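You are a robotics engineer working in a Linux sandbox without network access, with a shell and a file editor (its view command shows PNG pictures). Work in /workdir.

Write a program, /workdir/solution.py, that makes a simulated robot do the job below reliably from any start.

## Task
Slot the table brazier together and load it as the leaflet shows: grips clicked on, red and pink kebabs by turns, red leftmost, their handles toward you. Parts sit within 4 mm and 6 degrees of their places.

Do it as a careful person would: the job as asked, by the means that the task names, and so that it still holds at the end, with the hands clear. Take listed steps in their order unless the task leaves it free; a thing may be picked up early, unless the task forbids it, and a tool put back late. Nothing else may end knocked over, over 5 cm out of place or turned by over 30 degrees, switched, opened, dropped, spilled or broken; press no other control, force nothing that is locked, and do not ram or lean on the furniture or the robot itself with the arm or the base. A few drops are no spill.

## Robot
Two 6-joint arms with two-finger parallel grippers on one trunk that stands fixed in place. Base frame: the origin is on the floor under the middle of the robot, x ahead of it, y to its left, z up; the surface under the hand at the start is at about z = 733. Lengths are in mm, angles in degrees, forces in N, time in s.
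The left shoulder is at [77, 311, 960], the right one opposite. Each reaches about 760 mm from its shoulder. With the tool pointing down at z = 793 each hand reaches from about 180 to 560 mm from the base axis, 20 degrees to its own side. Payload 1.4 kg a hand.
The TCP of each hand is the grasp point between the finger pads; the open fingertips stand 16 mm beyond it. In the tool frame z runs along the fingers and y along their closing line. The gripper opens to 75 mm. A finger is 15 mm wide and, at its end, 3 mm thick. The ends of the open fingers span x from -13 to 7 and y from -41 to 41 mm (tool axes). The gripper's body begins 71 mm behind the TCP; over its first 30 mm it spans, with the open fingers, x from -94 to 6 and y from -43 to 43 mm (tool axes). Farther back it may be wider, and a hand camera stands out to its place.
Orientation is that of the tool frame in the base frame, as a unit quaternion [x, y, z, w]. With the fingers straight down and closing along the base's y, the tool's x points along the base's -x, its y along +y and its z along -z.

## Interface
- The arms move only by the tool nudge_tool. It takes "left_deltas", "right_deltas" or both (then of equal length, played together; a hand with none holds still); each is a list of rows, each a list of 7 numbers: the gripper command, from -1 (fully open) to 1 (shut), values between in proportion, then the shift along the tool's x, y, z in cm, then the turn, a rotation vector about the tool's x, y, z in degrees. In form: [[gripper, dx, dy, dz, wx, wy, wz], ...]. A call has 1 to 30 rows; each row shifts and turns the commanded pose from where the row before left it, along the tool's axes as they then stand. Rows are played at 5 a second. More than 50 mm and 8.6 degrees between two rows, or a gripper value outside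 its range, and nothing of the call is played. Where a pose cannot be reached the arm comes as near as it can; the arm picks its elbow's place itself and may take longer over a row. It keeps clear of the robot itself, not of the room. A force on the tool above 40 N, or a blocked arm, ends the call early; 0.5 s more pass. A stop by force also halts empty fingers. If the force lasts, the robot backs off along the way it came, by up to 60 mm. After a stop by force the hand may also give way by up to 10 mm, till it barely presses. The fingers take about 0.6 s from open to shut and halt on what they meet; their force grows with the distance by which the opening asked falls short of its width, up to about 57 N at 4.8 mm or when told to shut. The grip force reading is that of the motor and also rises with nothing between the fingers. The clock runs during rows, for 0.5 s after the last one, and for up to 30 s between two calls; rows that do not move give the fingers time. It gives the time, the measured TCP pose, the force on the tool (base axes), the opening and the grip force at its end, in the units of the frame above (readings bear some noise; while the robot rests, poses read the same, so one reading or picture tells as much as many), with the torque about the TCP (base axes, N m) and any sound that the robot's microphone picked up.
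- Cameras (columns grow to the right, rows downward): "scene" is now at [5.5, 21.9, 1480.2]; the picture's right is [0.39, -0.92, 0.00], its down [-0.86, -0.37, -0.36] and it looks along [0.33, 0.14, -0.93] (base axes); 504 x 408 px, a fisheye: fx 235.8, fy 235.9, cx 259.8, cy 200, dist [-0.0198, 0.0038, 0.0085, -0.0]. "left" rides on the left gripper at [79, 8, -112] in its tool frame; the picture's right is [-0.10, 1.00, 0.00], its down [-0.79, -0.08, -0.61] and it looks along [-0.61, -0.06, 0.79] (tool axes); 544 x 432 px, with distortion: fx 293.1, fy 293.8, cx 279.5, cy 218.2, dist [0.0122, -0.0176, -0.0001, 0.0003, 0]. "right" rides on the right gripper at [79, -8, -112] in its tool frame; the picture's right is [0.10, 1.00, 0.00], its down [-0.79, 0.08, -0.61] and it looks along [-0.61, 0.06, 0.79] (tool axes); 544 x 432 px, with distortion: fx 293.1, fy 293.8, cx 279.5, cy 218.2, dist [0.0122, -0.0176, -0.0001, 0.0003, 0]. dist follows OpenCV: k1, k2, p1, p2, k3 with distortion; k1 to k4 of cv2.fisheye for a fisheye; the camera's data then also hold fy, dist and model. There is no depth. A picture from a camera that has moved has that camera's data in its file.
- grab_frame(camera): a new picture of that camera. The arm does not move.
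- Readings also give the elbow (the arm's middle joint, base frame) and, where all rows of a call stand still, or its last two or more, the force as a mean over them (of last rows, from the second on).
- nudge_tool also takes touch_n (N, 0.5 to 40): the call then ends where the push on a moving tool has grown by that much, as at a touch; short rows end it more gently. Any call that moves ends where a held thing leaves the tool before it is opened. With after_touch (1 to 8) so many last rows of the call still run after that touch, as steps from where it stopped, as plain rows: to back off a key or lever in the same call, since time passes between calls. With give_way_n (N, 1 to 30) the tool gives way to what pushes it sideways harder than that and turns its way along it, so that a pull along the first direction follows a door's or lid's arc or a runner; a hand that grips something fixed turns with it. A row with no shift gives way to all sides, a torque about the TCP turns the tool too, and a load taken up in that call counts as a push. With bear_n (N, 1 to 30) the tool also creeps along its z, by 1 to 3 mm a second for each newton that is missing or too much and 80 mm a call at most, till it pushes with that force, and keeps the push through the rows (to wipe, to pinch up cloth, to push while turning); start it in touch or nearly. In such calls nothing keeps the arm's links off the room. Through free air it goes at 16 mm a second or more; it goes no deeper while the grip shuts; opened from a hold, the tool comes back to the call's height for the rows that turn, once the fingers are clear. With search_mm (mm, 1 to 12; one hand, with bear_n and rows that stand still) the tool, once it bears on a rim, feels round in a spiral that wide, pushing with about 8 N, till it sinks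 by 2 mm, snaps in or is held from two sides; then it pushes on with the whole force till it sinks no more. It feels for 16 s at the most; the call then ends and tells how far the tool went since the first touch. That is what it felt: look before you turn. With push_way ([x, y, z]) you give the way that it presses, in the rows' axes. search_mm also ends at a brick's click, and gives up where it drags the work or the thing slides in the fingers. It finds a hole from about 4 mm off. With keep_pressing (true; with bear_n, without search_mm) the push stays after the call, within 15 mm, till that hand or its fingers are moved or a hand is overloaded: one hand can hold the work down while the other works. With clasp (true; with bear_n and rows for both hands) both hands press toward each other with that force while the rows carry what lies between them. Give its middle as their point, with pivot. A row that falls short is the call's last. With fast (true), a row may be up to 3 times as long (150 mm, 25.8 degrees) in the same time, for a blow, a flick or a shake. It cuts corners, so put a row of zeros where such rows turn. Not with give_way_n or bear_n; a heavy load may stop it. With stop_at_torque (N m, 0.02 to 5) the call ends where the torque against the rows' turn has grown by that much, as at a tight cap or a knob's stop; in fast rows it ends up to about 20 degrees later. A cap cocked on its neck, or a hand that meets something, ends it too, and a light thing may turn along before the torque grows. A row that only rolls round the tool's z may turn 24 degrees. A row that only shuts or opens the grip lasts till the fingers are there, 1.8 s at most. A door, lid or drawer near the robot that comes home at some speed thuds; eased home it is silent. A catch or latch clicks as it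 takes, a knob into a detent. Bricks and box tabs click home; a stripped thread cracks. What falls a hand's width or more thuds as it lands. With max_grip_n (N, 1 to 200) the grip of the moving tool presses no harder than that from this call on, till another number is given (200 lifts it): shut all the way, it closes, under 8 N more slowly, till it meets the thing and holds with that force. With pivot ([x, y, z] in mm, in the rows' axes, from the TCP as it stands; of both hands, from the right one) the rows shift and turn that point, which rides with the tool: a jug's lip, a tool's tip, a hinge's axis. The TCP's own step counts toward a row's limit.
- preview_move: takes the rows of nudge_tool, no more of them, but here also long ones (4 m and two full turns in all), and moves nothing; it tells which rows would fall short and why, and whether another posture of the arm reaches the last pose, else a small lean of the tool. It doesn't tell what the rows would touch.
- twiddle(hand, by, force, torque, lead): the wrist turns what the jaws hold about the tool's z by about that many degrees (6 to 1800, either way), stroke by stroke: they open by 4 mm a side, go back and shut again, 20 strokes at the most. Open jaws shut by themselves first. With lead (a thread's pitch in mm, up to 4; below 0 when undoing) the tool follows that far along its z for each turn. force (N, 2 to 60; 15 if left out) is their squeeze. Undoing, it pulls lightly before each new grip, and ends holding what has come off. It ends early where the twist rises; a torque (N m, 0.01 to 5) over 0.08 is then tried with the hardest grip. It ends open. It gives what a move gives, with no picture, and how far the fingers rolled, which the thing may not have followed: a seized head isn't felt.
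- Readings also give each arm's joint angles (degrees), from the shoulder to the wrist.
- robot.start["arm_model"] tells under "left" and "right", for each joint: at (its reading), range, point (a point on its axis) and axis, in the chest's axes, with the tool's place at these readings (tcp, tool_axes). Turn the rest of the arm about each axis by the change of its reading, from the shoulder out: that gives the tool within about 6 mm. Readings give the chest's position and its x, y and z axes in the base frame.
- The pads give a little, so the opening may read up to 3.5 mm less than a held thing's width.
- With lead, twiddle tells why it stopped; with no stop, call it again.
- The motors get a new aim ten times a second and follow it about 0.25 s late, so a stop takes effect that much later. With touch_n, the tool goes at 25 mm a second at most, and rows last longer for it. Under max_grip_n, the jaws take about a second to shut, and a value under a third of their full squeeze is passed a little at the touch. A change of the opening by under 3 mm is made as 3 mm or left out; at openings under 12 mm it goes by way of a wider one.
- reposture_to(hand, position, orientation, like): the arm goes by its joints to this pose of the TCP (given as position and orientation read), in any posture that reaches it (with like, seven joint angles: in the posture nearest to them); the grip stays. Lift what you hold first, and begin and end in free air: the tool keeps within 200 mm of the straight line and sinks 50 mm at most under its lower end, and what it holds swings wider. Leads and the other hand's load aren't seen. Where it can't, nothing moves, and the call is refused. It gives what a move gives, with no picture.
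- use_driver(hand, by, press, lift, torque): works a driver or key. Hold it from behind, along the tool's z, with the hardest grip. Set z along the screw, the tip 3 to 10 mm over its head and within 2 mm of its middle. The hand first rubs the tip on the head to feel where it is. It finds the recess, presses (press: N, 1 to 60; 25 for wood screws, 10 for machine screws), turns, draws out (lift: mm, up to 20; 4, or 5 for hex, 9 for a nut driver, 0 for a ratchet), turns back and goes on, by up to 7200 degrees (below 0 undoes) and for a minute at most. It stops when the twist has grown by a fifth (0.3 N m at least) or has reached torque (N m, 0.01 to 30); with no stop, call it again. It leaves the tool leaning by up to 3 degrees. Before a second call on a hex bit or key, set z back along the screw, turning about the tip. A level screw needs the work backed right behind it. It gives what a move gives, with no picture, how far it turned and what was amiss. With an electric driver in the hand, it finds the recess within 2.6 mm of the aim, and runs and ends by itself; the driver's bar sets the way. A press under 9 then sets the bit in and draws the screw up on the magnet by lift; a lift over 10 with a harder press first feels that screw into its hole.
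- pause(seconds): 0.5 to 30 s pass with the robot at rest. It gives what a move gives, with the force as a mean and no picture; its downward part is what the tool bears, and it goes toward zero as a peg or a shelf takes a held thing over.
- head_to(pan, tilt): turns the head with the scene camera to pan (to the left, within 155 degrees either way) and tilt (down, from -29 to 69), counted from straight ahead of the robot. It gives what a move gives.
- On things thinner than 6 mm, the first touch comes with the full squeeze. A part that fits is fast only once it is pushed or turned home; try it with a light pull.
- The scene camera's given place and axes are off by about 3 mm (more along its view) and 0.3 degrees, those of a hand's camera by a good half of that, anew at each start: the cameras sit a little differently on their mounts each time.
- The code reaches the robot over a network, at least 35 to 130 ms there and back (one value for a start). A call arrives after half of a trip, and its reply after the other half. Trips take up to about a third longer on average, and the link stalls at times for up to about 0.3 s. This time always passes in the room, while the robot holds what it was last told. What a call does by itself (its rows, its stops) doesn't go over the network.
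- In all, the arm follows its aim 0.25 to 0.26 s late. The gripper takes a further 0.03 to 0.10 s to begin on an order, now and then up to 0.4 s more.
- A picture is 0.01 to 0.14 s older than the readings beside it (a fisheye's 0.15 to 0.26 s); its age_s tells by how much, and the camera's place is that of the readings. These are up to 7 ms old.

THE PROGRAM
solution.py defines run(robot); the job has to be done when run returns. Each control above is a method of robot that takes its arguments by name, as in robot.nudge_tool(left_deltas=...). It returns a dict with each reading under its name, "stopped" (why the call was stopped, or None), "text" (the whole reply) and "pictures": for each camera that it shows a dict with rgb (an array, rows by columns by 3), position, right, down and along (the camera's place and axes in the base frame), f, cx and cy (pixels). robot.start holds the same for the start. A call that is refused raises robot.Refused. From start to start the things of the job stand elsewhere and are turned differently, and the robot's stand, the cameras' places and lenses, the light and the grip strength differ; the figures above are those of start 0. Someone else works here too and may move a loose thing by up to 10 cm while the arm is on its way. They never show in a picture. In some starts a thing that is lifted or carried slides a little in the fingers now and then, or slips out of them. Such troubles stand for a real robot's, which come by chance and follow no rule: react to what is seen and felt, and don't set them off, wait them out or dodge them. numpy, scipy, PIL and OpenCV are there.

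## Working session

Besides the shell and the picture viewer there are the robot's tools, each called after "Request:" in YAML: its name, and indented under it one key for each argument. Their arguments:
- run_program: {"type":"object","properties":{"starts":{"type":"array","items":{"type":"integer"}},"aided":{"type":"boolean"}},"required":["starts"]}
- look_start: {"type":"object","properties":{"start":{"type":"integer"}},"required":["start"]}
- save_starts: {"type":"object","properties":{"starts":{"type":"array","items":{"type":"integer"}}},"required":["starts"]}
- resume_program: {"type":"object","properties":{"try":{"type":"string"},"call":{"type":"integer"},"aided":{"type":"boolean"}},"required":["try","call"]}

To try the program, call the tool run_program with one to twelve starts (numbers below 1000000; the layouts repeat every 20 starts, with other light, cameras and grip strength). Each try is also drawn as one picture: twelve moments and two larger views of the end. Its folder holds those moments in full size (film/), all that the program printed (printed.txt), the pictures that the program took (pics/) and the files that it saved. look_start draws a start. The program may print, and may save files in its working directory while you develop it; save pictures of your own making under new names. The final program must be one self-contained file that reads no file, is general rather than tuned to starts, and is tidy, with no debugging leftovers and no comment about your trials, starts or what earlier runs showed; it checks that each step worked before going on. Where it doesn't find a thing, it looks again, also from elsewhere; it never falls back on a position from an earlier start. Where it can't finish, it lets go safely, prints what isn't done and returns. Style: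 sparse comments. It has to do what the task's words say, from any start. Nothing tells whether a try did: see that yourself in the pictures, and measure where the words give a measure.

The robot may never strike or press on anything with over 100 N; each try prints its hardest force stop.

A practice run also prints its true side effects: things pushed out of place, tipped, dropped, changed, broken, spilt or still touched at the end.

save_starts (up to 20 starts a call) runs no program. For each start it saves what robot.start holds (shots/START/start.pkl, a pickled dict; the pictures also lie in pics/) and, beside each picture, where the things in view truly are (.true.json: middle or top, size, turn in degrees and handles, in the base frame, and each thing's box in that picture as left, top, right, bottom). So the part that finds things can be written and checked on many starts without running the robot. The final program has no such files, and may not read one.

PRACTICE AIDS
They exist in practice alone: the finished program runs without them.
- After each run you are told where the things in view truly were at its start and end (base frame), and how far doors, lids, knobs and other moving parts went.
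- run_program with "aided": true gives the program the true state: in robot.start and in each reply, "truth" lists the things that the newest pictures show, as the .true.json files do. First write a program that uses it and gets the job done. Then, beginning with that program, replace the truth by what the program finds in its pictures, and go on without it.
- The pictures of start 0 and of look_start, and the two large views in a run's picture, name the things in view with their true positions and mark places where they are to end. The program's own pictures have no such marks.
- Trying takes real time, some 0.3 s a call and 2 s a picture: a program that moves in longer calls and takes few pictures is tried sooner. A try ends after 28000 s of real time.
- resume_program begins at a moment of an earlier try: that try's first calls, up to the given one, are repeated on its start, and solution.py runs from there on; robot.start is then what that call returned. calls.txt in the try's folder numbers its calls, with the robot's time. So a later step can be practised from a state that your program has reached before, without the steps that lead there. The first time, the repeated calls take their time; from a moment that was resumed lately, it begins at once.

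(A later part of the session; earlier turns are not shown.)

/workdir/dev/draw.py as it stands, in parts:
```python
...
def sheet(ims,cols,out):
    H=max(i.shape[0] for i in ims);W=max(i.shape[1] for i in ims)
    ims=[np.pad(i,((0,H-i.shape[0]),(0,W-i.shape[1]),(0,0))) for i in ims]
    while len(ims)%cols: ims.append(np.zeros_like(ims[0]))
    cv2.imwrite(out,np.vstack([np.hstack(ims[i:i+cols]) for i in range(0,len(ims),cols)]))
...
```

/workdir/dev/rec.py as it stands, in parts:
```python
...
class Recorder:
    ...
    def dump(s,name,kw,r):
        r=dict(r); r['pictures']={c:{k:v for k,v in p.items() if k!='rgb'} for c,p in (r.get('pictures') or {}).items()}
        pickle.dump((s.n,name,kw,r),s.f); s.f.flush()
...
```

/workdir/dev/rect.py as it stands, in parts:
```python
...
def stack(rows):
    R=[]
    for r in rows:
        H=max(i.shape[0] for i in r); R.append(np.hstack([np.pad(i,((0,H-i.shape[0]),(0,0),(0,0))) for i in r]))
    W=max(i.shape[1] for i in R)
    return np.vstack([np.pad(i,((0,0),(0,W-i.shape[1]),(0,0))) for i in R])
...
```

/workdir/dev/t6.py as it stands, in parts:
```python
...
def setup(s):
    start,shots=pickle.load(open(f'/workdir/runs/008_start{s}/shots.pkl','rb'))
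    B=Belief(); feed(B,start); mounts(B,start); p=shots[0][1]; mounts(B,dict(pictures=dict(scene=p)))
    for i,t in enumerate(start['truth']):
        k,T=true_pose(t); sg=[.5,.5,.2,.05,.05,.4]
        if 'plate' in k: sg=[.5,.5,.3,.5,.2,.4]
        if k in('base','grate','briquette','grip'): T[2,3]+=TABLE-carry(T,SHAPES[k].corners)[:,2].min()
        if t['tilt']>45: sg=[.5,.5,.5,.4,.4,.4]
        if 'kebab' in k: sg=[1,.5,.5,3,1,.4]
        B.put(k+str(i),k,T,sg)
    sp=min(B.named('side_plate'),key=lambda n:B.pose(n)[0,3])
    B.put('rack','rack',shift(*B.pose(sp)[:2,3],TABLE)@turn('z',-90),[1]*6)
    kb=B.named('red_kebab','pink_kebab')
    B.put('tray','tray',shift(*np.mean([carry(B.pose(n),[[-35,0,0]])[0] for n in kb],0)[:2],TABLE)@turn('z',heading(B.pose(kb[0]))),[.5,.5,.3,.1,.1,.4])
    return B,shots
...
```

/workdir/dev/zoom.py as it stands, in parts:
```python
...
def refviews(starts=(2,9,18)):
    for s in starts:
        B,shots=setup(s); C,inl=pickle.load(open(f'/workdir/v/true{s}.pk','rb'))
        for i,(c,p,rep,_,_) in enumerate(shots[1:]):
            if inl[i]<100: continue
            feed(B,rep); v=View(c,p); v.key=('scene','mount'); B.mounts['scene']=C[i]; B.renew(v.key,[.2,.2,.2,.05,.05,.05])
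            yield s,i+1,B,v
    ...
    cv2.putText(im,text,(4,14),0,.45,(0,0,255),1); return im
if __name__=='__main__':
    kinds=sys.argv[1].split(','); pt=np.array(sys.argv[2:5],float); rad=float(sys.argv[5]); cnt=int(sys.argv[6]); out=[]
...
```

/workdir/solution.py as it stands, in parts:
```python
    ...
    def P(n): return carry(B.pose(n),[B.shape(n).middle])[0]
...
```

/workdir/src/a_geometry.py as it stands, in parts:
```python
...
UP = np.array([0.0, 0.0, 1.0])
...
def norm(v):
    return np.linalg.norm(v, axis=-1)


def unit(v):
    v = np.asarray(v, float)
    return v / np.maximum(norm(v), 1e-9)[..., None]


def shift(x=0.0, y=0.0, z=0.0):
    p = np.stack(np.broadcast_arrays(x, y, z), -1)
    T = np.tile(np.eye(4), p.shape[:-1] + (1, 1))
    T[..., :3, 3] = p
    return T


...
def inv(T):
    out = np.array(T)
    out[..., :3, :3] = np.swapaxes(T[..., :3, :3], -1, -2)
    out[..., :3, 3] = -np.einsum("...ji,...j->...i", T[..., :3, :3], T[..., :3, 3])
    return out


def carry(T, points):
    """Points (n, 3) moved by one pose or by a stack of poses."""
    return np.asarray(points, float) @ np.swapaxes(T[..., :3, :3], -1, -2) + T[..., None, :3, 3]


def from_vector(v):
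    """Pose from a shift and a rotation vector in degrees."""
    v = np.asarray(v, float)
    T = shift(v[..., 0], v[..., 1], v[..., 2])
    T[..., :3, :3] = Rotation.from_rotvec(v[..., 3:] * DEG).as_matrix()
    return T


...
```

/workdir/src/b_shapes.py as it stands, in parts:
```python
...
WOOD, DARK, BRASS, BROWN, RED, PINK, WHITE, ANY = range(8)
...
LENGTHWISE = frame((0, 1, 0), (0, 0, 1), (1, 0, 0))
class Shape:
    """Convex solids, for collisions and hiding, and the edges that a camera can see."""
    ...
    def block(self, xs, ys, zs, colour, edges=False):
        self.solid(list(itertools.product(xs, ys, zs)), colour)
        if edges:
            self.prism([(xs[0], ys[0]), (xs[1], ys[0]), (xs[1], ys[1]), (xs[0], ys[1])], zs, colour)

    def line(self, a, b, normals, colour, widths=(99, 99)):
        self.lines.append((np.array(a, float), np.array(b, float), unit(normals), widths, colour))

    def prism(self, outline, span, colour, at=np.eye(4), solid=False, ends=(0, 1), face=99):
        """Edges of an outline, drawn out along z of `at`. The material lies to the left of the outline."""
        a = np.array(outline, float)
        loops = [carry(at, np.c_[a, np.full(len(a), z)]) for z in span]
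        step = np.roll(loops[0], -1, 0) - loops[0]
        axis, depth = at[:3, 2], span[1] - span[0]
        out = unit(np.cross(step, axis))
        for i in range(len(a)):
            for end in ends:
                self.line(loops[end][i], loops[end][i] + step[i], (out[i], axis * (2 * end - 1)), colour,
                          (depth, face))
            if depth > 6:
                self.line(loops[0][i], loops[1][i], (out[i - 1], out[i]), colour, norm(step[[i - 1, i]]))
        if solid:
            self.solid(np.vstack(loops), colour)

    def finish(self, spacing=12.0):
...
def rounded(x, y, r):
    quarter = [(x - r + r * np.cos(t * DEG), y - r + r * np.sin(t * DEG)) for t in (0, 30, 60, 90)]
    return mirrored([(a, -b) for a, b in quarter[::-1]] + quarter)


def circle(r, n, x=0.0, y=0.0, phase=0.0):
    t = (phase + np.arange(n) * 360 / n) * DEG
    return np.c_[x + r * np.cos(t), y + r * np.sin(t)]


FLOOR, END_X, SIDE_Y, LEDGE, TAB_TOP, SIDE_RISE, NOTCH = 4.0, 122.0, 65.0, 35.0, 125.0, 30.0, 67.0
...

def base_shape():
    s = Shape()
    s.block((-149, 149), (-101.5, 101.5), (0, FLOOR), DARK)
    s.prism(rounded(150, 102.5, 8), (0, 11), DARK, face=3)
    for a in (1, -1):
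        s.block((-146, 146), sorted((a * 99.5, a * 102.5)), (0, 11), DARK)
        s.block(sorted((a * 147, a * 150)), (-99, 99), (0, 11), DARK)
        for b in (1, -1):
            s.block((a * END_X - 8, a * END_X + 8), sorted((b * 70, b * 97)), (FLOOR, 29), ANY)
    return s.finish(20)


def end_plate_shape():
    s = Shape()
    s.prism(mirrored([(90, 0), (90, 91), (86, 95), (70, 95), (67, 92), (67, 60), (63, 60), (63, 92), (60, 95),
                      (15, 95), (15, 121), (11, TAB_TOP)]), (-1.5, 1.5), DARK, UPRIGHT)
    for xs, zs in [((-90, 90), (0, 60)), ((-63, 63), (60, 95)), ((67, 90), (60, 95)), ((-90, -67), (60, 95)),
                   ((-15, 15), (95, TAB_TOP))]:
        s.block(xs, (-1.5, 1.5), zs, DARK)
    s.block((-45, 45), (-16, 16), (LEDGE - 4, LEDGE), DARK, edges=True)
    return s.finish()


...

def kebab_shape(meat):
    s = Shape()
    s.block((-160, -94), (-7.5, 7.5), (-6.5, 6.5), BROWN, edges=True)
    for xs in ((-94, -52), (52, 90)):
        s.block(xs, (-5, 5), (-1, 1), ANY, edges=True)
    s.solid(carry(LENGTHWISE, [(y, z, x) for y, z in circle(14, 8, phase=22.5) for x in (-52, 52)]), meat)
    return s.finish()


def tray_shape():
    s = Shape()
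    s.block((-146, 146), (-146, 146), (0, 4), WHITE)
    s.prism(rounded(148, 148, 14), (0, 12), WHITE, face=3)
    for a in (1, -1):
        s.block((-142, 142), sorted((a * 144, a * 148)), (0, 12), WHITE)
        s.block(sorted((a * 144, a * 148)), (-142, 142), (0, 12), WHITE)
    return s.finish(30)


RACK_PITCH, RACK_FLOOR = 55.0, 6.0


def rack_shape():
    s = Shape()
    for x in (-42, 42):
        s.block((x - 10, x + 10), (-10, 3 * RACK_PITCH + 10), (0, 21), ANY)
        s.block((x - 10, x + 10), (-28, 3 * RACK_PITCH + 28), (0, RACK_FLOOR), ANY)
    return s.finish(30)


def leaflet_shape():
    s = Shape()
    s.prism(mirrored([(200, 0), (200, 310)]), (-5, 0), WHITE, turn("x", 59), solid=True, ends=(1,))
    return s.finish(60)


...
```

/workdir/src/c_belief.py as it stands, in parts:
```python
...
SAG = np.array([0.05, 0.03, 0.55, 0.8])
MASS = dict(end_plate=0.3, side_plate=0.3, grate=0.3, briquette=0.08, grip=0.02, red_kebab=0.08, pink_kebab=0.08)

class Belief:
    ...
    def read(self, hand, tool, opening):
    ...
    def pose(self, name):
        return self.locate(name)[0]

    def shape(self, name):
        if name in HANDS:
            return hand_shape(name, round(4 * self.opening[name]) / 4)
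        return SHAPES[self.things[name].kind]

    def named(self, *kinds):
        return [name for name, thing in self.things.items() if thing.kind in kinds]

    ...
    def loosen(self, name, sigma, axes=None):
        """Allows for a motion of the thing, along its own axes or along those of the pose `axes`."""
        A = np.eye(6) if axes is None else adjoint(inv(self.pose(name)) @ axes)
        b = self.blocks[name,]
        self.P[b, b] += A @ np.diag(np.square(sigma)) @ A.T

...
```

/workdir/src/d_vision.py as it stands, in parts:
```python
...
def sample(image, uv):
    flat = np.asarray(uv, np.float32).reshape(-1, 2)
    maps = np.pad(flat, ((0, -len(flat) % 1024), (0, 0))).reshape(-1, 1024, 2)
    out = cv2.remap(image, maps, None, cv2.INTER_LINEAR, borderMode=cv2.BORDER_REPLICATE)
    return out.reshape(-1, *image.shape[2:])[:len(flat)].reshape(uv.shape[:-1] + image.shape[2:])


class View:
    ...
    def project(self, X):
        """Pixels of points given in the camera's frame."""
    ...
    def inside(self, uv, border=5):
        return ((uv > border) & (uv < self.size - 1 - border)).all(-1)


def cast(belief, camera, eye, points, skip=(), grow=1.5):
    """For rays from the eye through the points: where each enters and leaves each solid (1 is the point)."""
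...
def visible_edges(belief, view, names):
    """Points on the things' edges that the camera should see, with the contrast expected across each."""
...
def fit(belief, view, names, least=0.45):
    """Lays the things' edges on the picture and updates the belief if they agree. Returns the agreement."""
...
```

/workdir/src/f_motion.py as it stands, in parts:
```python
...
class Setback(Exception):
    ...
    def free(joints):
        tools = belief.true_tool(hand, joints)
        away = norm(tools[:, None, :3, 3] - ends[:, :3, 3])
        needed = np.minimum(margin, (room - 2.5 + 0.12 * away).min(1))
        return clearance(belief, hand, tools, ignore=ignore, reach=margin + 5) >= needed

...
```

View /workdir/v/o.png

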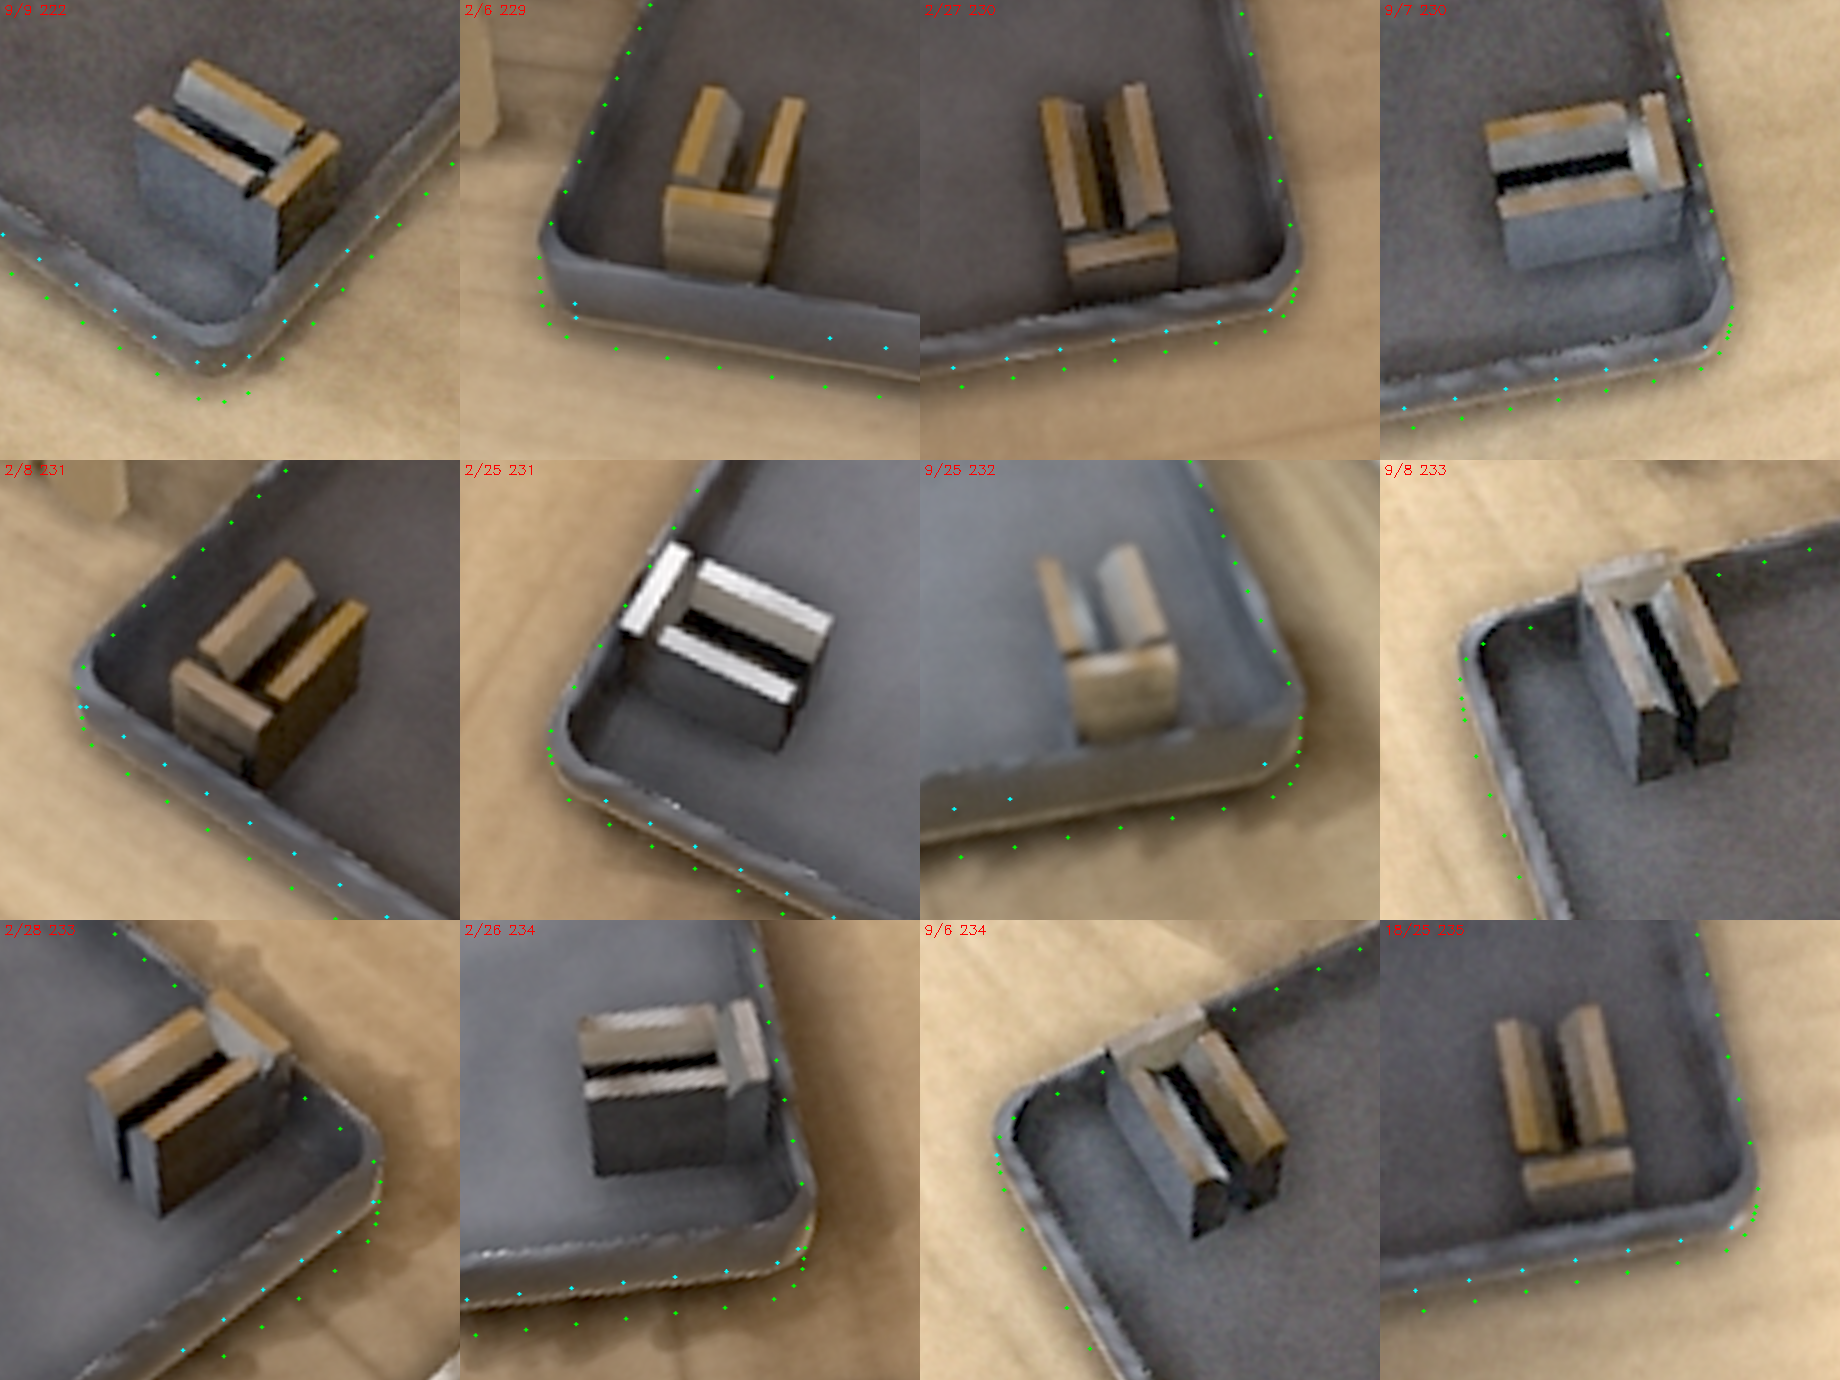

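```bash
cd /workdir/dev; cat > sino.py <<'E'
"cross-section of a prism by back-projecting the picture's gradients from all reference views"
from zoom import *
RV=[(s,i,pickle.loads(pickle.dumps(B)),v) for s,i,B,v in refviews()]
def section(kinds,lines,rad,label,maxd=330,size=560):
    # lines: (origin, u, w, axis, half length) in the part's frame
    g=np.linspace(-rad,rad,size); bins={}
    for s,i,B,v in RV:
        C=B.pose(v.key); eye=C[:3,3]
        for n in B.named(*kinds):
            T=B.pose(n)
            for o,u,w,a,h in lines:
                u,w,a=(T[:3,:3]@np.array(q,float) for q in (u,w,a))
                X=carry(T,[o])[0]+np.linspace(-h,h,9)[:,None]*a
                X=X[v.inside(v.project(carry(inv(C),X)),25)&(norm(X-eye)<maxd)]
                if not len(X): continue
                X=X[cast(B,v.camera,eye,X,skip=[n],grow=8)[0].min(1)>.95]
                for x in X:
                    d=eye-x
                    if abs(unit(d)@a)>.7: continue
                    th=np.arctan2(d@w,d@u); m=-np.sin(th)*u+np.cos(th)*w; t=np.linspace(-1.5*rad,1.5*rad,400)
                    pr=sample(v.log,v.project(carry(inv(C),x+t[:,None]*m))); gr=norm(np.gradient(pr,axis=0))
                    D=np.hypot(d@u,d@w); al=g[None]*np.cos(th)+g[::-1,None]*np.sin(th); ac=-g[None]*np.sin(th)+g[::-1,None]*np.cos(th)
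                    bins.setdefault(int(th/DEG//8),[]).append((th,D,gr))
    acc=np.zeros((size,size))
    for k,L in bins.items():
        b=0
        for th,D,gr in L[::max(1,len(L)//25)]:
            al=g[None]*np.cos(th)+g[::-1,None]*np.sin(th); ac=-g[None]*np.sin(th)+g[::-1,None]*np.cos(th)
            b=b+np.interp(ac*D/(D-al),t,gr)
        acc+=(b/b.max())**1.5
    acc=(acc-acc.min())/np.ptp(acc); im=cv2.cvtColor((255*acc**1.3).astype('u1'),cv2.COLOR_GRAY2BGR)
    for a in range(-int(rad//5)*5,int(rad)+1,5):
        p=int((a/rad+1)/2*(size-1)); cv2.putText(im,str(a),(p-8,size-4),0,.4,(0,255,255),1); cv2.putText(im,str(-a),(2,p+4),0,.4,(0,255,255),1)
        for b in range(-int(rad//5)*5,int(rad)+1,5): cv2.circle(im,(p,int((b/rad+1)/2*(size-1))),1,(0,255,0) if a and b else (0,0,255),-1)
    cv2.putText(im,label+f' {min(bins)*8}..{max(bins)*8}',(30,16),0,.5,(255,0,255),1); return im
X,Y,Z=np.eye(3)
if __name__=='__main__':
  ims=[section(['base'],[((0,a*102.5,10),a*Y,Z,X,90) for a in(1,-1)],17,'base long 102.5,10'),
     section(['base'],[((a*150,0,10),a*X,Z,Y,50) for a in(1,-1)],17,'base short 150,10'),
     section(['base'],[((a*122,b*80,25),a*X,Z,Y,6) for a in(1,-1) for b in(1,-1)],17,'socket 122,25',280),
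     section(['tray'],[((0,a*148,8),a*Y,Z,X,100) for a in(1,-1)],22,'tray y 148,8'),
     section(['tray'],[((a*148,0,8),a*X,Z,Y,100) for a in(1,-1)],22,'tray x 148,8'),
     section(['red_kebab','pink_kebab'],[((-127,0,0),a*Y,Z,X,22) for a in(1,-1)],17,'handle'),
     section(['red_kebab','pink_kebab'],[((-75,0,0),a*Y,Z,X,10) for a in(1,-1)],17,'blade'),
     section(['pink_kebab'],[((0,0,0),a*Y,Z,X,35) for a in(1,-1)],22,'pink'),
     section(['red_kebab'],[((0,0,0),a*Y,Z,X,45) for a in(1,-1)],22,'red')]
  sheet(ims,3,'/workdir/v/o.png')
E
time python3 sino.py
```

```text
real	0m8.870s
user	0m8.573s
sys	0m0.500s
```

View /workdir/v/o.png

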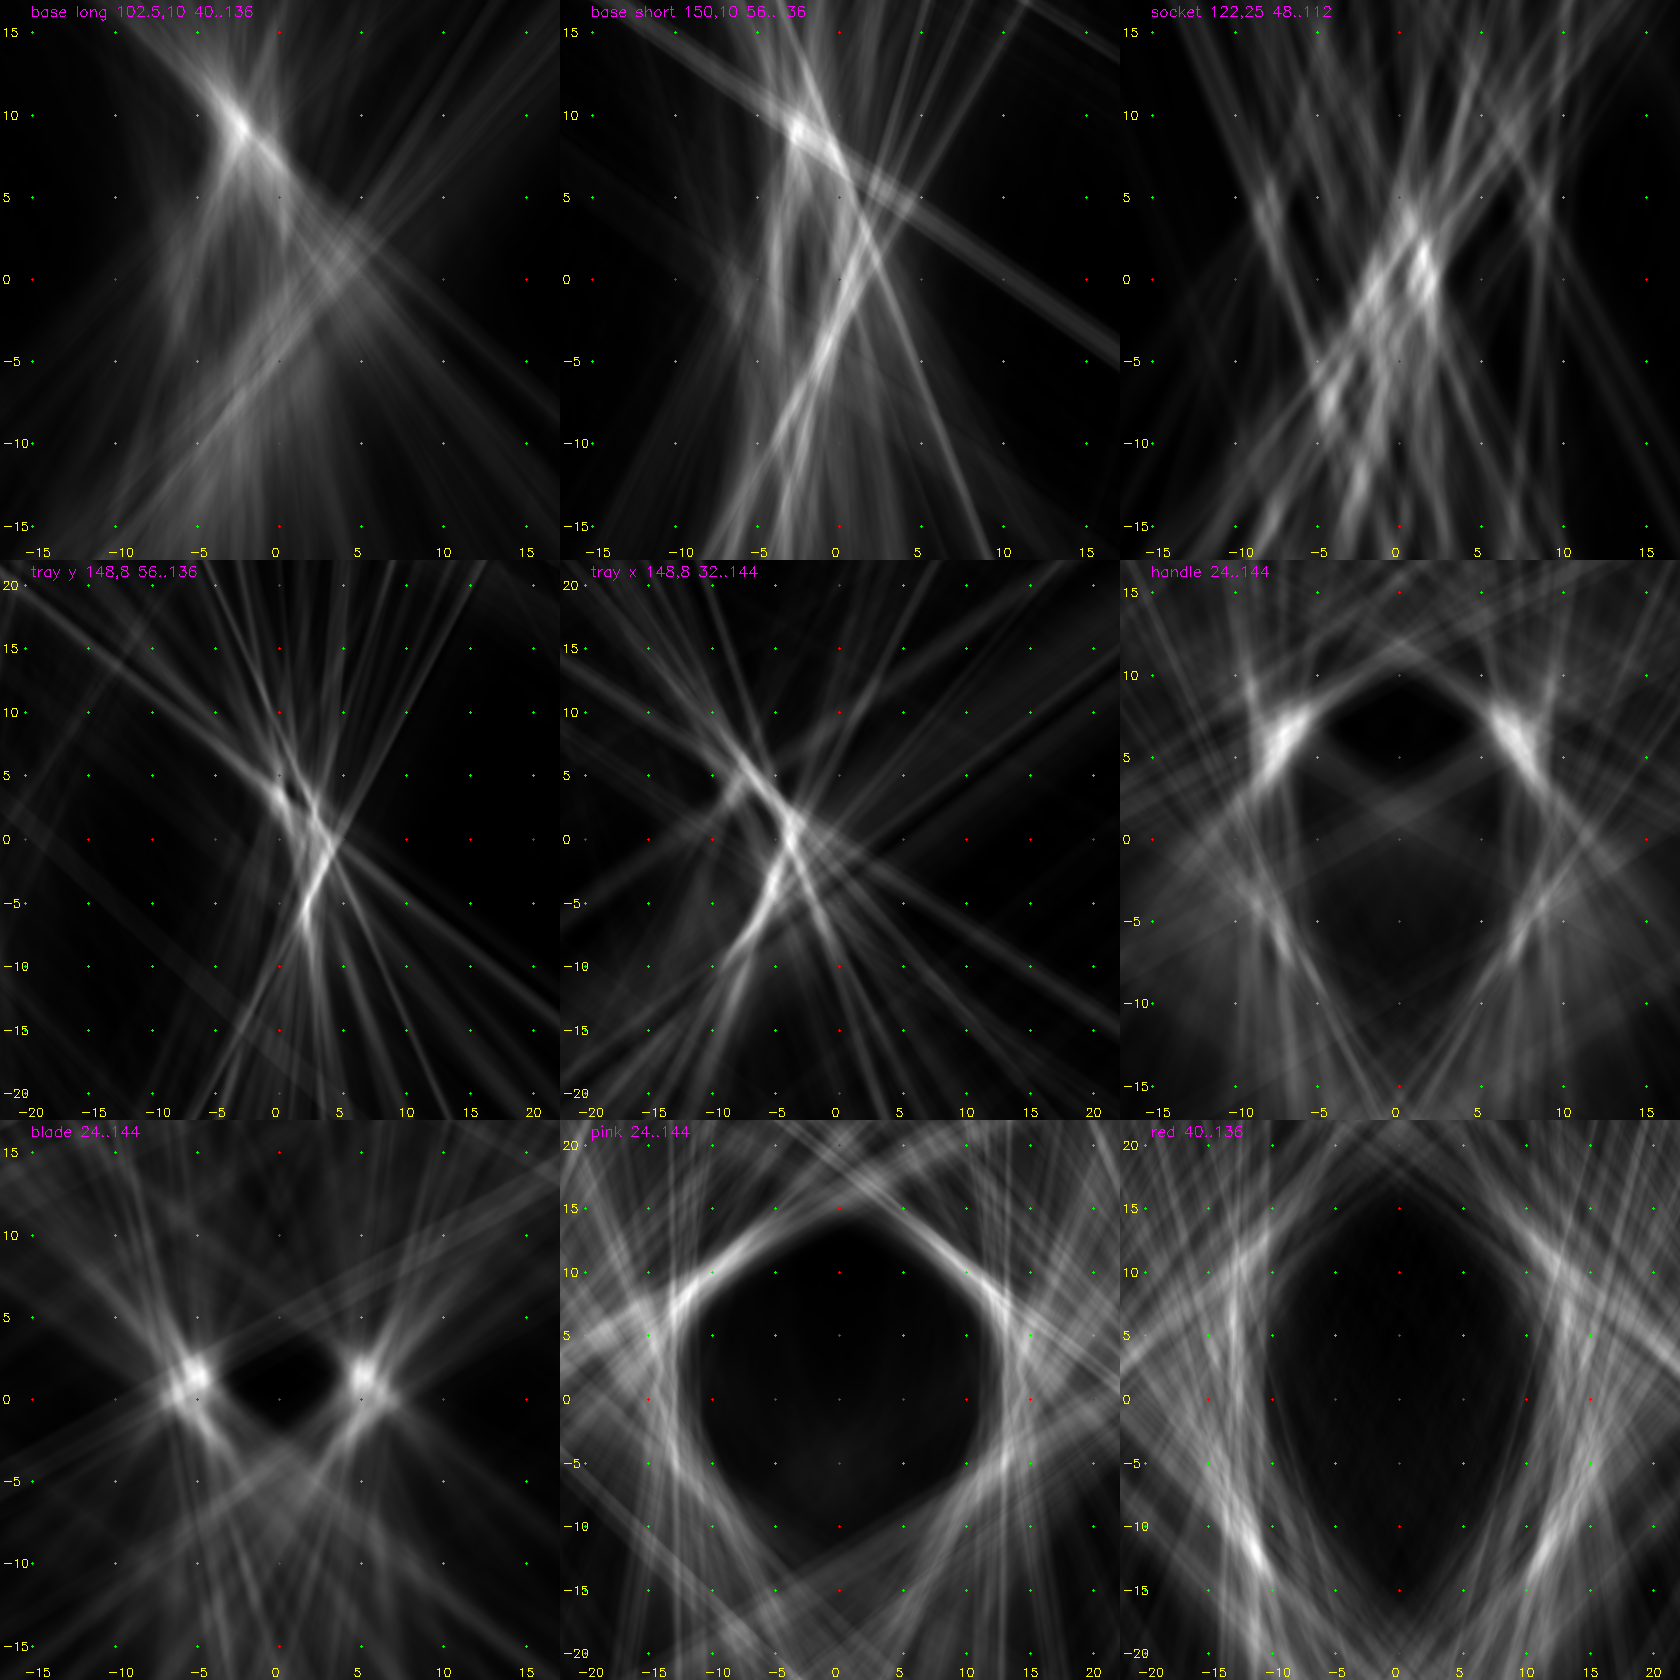

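```bash
cd /workdir/dev; python3 zoom.py grip 0 0 13 42 12; grep -n "grip" ../truths.txt | head -3 | cut -c1-300
```

```text
38
16:   wooden carrying grip [310.0, -246.0, 739.0] [60.0, 13.0, 26.0] 115.0 90 [733.0, 746.0] 
17:   wooden carrying grip [314.0, -158.0, 739.0] [60.0, 13.0, 26.0] 44.0 90 [733.0, 746.0] 
33:   wooden carrying grip [323.0, -462.0, 746.0] [60.0, 13.0, 26.0] -102.0 0 [733.0, 759.0] 
```

View /workdir/v/o.png

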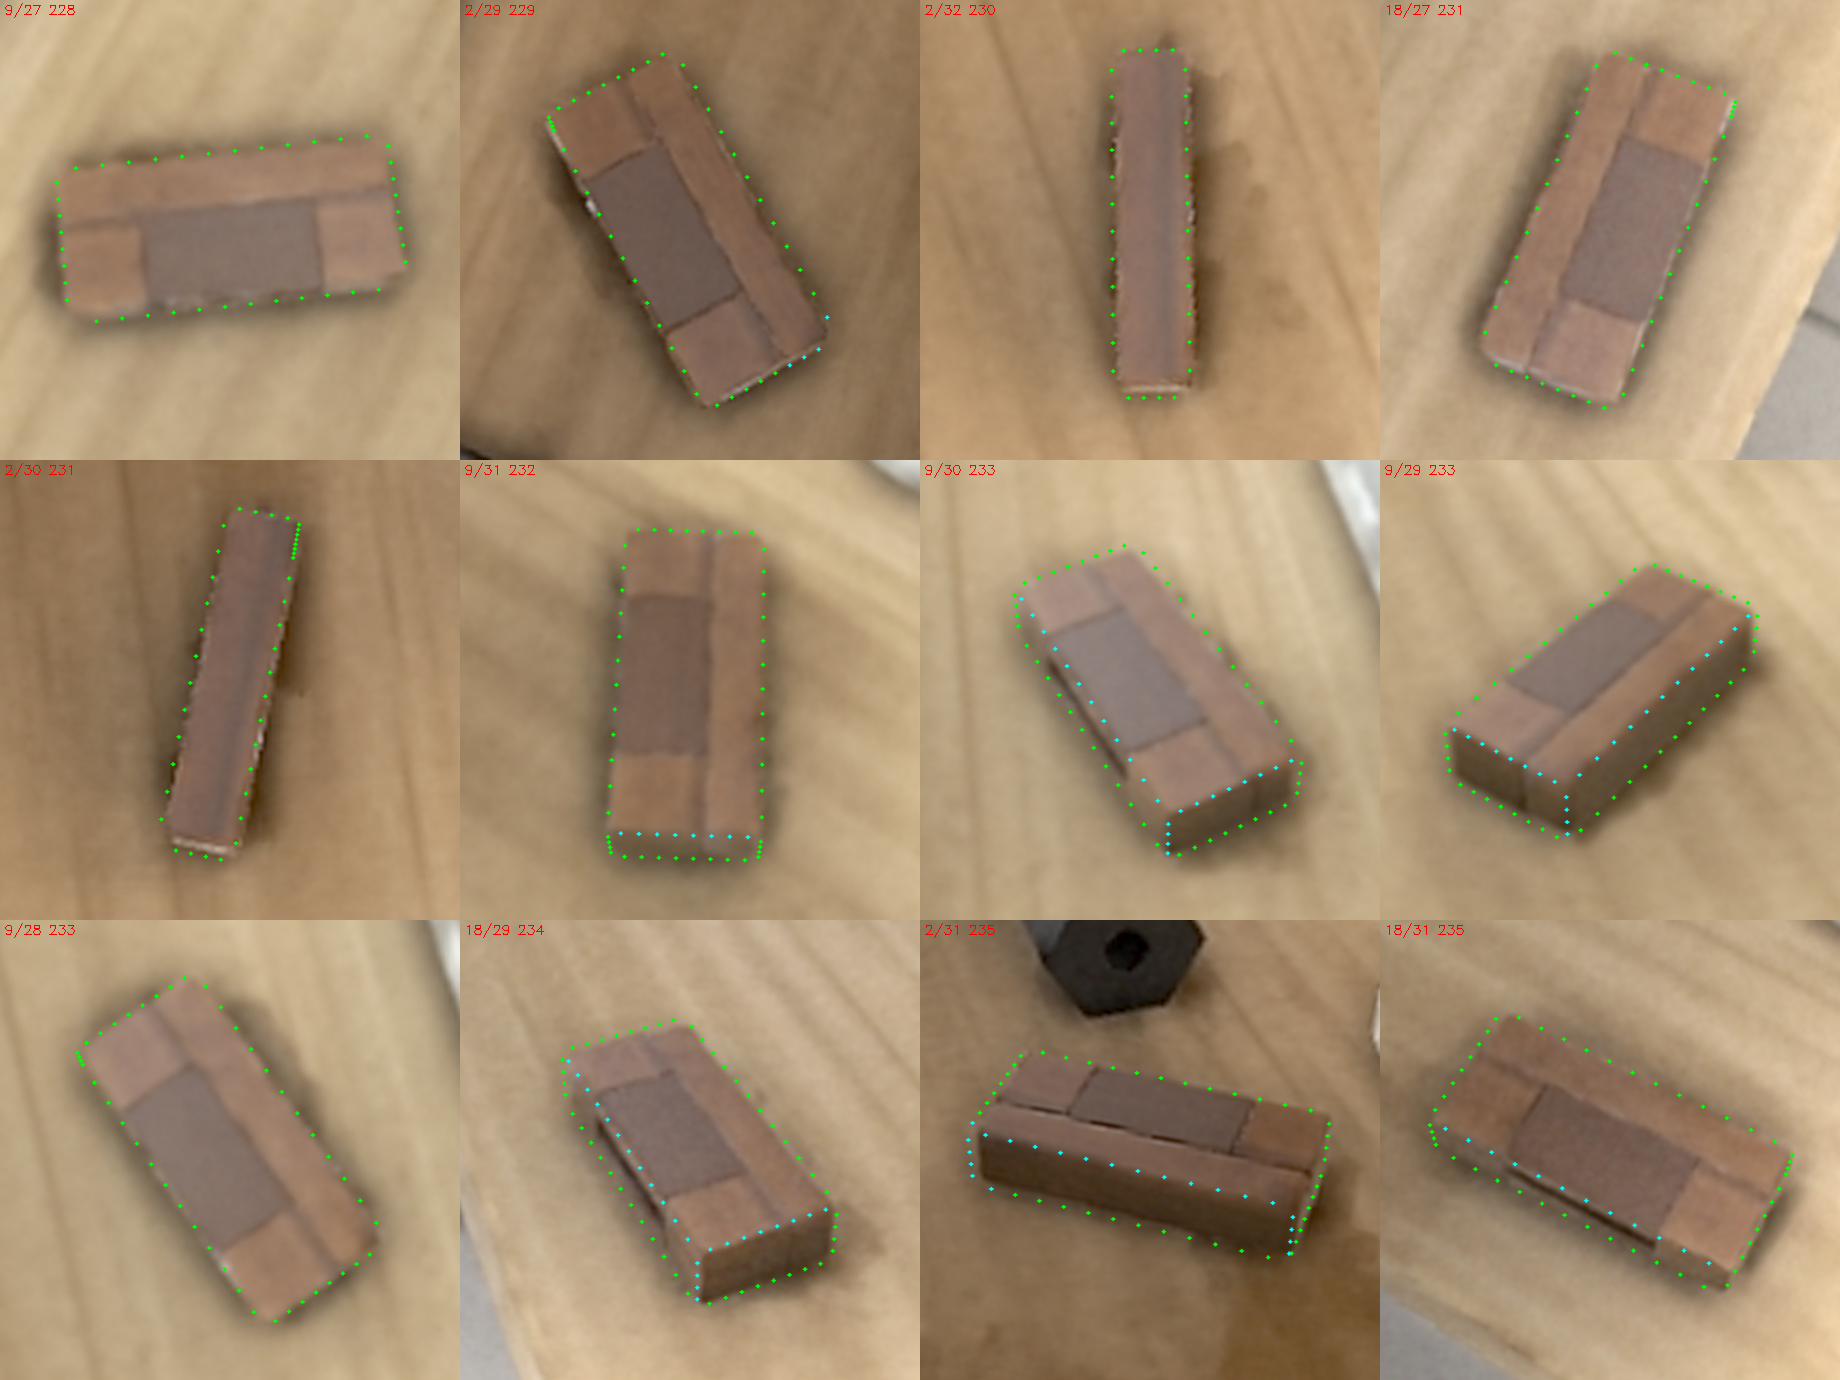

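```bash
cd /workdir/dev; cat > top.py <<'E'
"top.py start cx cy half z : median top view on a plane"
from zoom import *
def top(s,X):
    L=[]
    for _,i,B,v in refviews((s,)):
        C=B.pose(v.key); Xc=(X-C[:3,3])@C[:3,:3]; uv=v.project(Xc); ok=v.inside(uv)&(Xc[...,2]>0)&(norm(Xc)<480)
        if ok.mean()<.05: continue
        k=(slice(None,None,8),slice(None,None,8)); P=X[k].reshape(-1,3)
        en,_,S=cast(B,v.camera,C[:3,3],P,grow=6); free=(en.min(1)>.98).reshape(X[k].shape[:2])
        ok&=cv2.resize(free.astype('f4'),X.shape[1::-1])>.99
        im=sample(v.rgb,uv); im[~ok]=np.nan; L.append(im)
    return (255*(np.nan_to_num(np.nanmedian(L,0))/255)**.7).astype('u1')[...,::-1].copy()
if __name__=='__main__':
    import warnings; warnings.simplefilter('ignore')
    ims=[]
    for s,z in ((2,6),(9,6),(9,21)):
        B,_=setup(s); T=B.pose('rack'); gx,gy=np.meshgrid(np.arange(-90,90,.3),np.arange(220,-60,-.3)); im=top(s,carry(T,np.stack([gx,gy,gx*0+z],-1)))
        for a in range(-80,90,20):
            cv2.putText(im,str(a),(int((a+90)/.3)-8,12),0,.4,(0,255,255),1)
            for b in range(-40,220,20): cv2.circle(im,(int((a+90)/.3),int((220-b)/.3)),1,(0,255,0),-1); cv2.putText(im,str(b),(2,int((220-b)/.3)+4),0,.4,(0,255,255),1)
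        ims.append(im)
    sheet(ims,3,'/workdir/v/o.png')
E
python3 top.py
```

```text
(no output)
```

View /workdir/v/o.png

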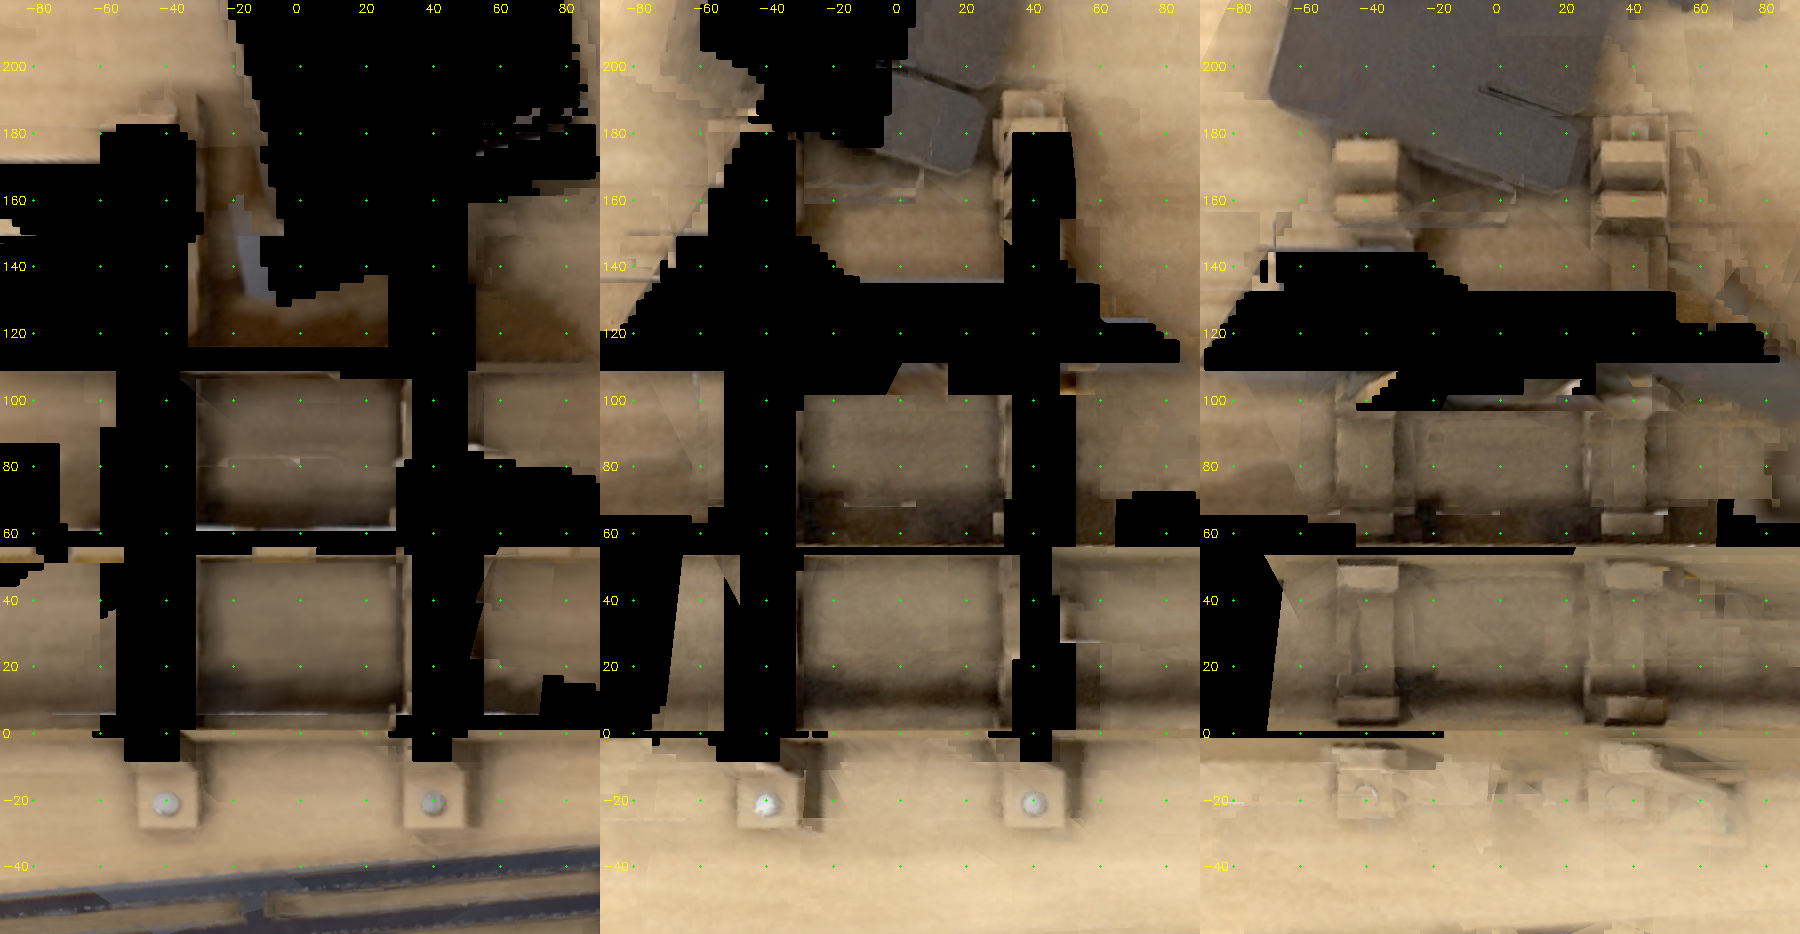

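```bash
cd /workdir && python3 - <<'E'
p='src/b_shapes.py'; s=open(p).read()
a=s.index('def base_shape'); b=s.index('def end_plate_shape')
s=s[:a]+'''def base_shape():
    s = Shape()
    s.block((-148, 148), (-100.5, 100.5), (0, FLOOR), DARK)
    s.prism(rounded(150.2, 102.7, 10), (5.5, 17.3), DARK, face=0)
    for a in (1, -1):
        s.block((-144, 144), sorted((a * 98.5, a * 102.5)), (5.5, 17.3), DARK)
        s.block(sorted((a * 146, a * 150)), (-96, 96), (5.5, 17.3), DARK)
        for b in (1, -1):
            x0, x1 = a * END_X - 8.3, a * END_X + 8.3
            s.block((x0, x1), sorted((b * 70, b * 97.5)), (FLOOR, 29), ANY)
            for x, out in ((x0, -1), (x1, 1)):
                s.line((x, b * 70, 29), (x, b * 97.5, 29), ((out, 0, 0), UP), ANY, (25, 4))
            s.line((x0, b * 97.5, 29), (x1, b * 97.5, 29), ((0, b, 0), UP), ANY, (25, 4))
    return s.finish(20)


'''+s[b:]
a=s.index('def kebab_shape'); b=s.index('def leaflet_shape')
s=s[:a]+'''def kebab_shape(meat):
    s = Shape()
    s.block((-160, -94), (-7.8, 7.8), (-5.8, 5.8), BROWN, edges=True)
    for xs in ((-94, -52), (52, 90)):
        s.block(xs, (-5.2, 5.2), (-1, 1), ANY, edges=True)
    s.prism(circle(13.6, 10), (-50, 50), meat, LENGTHWISE, solid=True, ends=(), face=0, creases=False)
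    return s.finish()


def tray_shape():
    s = Shape()
    s.block((-142, 142), (-149, 149), (0, 4), WHITE)
    s.prism(rounded(144, 151, 14), (3, 10), WHITE, face=0)
    for a in (1, -1):
        s.block((-138, 138), sorted((a * 147, a * 151)), (0, 11), WHITE)
        s.block(sorted((a * 140, a * 144)), (-145, 145), (0, 11), WHITE)
    return s.finish(30)


RACK_PITCH, RACK_FLOOR = 55.0, 6.0


def rack_shape():
    s = Shape()
    for x in (-40, 40):
        s.block((x - 9, x + 9), (-28, 3 * RACK_PITCH + 28), (0, RACK_FLOOR), ANY)
        for k in range(4):
            s.block((x - 9, x + 9), (k * RACK_PITCH - 11, k * RACK_PITCH + 11), (RACK_FLOOR, 22), ANY)
    return s.finish(30)


'''+s[b:]
s=s.replace('solid=False, ends=(0, 1), face=99):','solid=False, ends=(0, 1), face=99, creases=True):')
s=s.replace('(out[i - 1], out[i]), colour, norm(step[[i - 1, i]]))','(out[i - 1], out[i]), colour,\n                          norm(step[[i - 1, i]]) * creases)')
open(p,'w').write(s)
E
cd dev; sed -i "s/if 'kebab' in k: sg=\[1,.5,.5,3,1,.4\]/if 'kebab' in k: sg=[1,.5,.5,3,1,.4]; T[2,3]=751.7/" t6.py
cat > bench.py <<'E'
from zoom import *
import d_vision,collections
def cases():
    rng=np.random.default_rng(0)
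    for s,i,B,v in refviews():
        for n,t in list(B.things.items()):
            if t.kind=='rack' or (t.kind=='end_plate' and abs(B.pose(n)[2,2])<.9 and s!=9): continue
            E=visible_edges(B,v,[n])
            if E is None or E.count.sum()<9 or norm(carry(B.pose(n),E.local)-B.pose(v.key)[:3,3]).mean()>380: continue
            yield s,i,B,v,n,E,rng.normal(size=6),rng.uniform(0,360)
def main(sig=5):
    R=collections.defaultdict(list); t0=time.time()
    for s,i,B,v,n,E,g,a in cases():
        t=B.things[n]; x,P,L=B.x.copy(),B.P.copy(),t.local; mid=shift(*carry(L,[B.shape(n).middle])[0]); out=[]
        sg=np.array([sig,sig,.3,.1,.1,sig*.6])
        for d in (g*sg,np.array([45*np.cos(a),45*np.sin(a),0,0,0,15*g[0]])):
            t.local=mid@from_vector(d)@inv(mid)@L; B.loosen(n,sg,mid)
            r=fit(B,v,[n],0); T=B.pose(n); C=inv(B.pose(v.key))
            e=((v.project(carry(C@T,E.local))-E.uv)*E.across).sum(1)
            out+=[np.sqrt(np.mean(e**2)),r.quality if r.seen>7 else 0]
            B.x,B.P,t.local=x.copy(),P.copy(),L
        R[t.kind].append(out+[s,i])
    for k,r in R.items():
        r=np.array(r); good=r[:,0]<1.5; neg=r[r[:,2]>3,3]
        print(f'{k:11s} n {len(r):3d} px {np.median(r[:,0]):.2f} fail {1-good.mean():.2f} q',np.percentile(r[good,1],[5,25,50]),'q of fails',np.sort(r[~good,1])[-3:],'neg',np.percentile(neg,[50,90,100]))
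    print(time.time()-t0); return R
if __name__=='__main__': pickle.dump(dict(main()),open('/workdir/v/bench.pk','wb'))
E
python3 bench.py
```

```text
base        n  59 px 1.62 fail 0.54 q [0.65 0.73 0.8 ] q of fails [0.84 0.86 0.91] neg [0.18 0.37 0.52]
briquette   n  63 px 0.32 fail 0.03 q [0.76 0.9  0.96] q of fails [0.62 0.74] neg [0.16 0.34 0.55]
side_plate  n  55 px 0.48 fail 0.15 q [0.74 0.79 0.84] q of fails [0.67 0.75 0.8 ] neg [0.3  0.51 0.81]
grate       n  26 px 0.74 fail 0.31 q [0.63 0.69 0.77] q of fails [0.64 0.66 0.72] neg [0.35 0.57 0.69]
end_plate   n  22 px 0.95 fail 0.36 q [0.66 0.69 0.77] q of fails [0.57 0.7  0.71] neg [0.2  0.34 0.48]
red_kebab   n  58 px 1.99 fail 0.67 q [0.47 0.52 0.57] q of fails [0.76 0.82 0.86] neg [0.27 0.43 0.81]
pink_kebab  n  40 px 1.62 fail 0.57 q [0.56 0.59 0.62] q of fails [0.84 0.88 0.91] neg [0.3  0.46 0.75]
grip        n  30 px 2.33 fail 0.63 q [0.56 0.61 0.71] q of fails [0.66 0.66 0.69] neg [0.11 0.23 0.33]
tray        n  27 px 1.78 fail 0.63 q [0.74 0.82 0.83] q of fails [0.9  0.9  0.91] neg [0.32 0.57 0.87]
33.10715126991272
```

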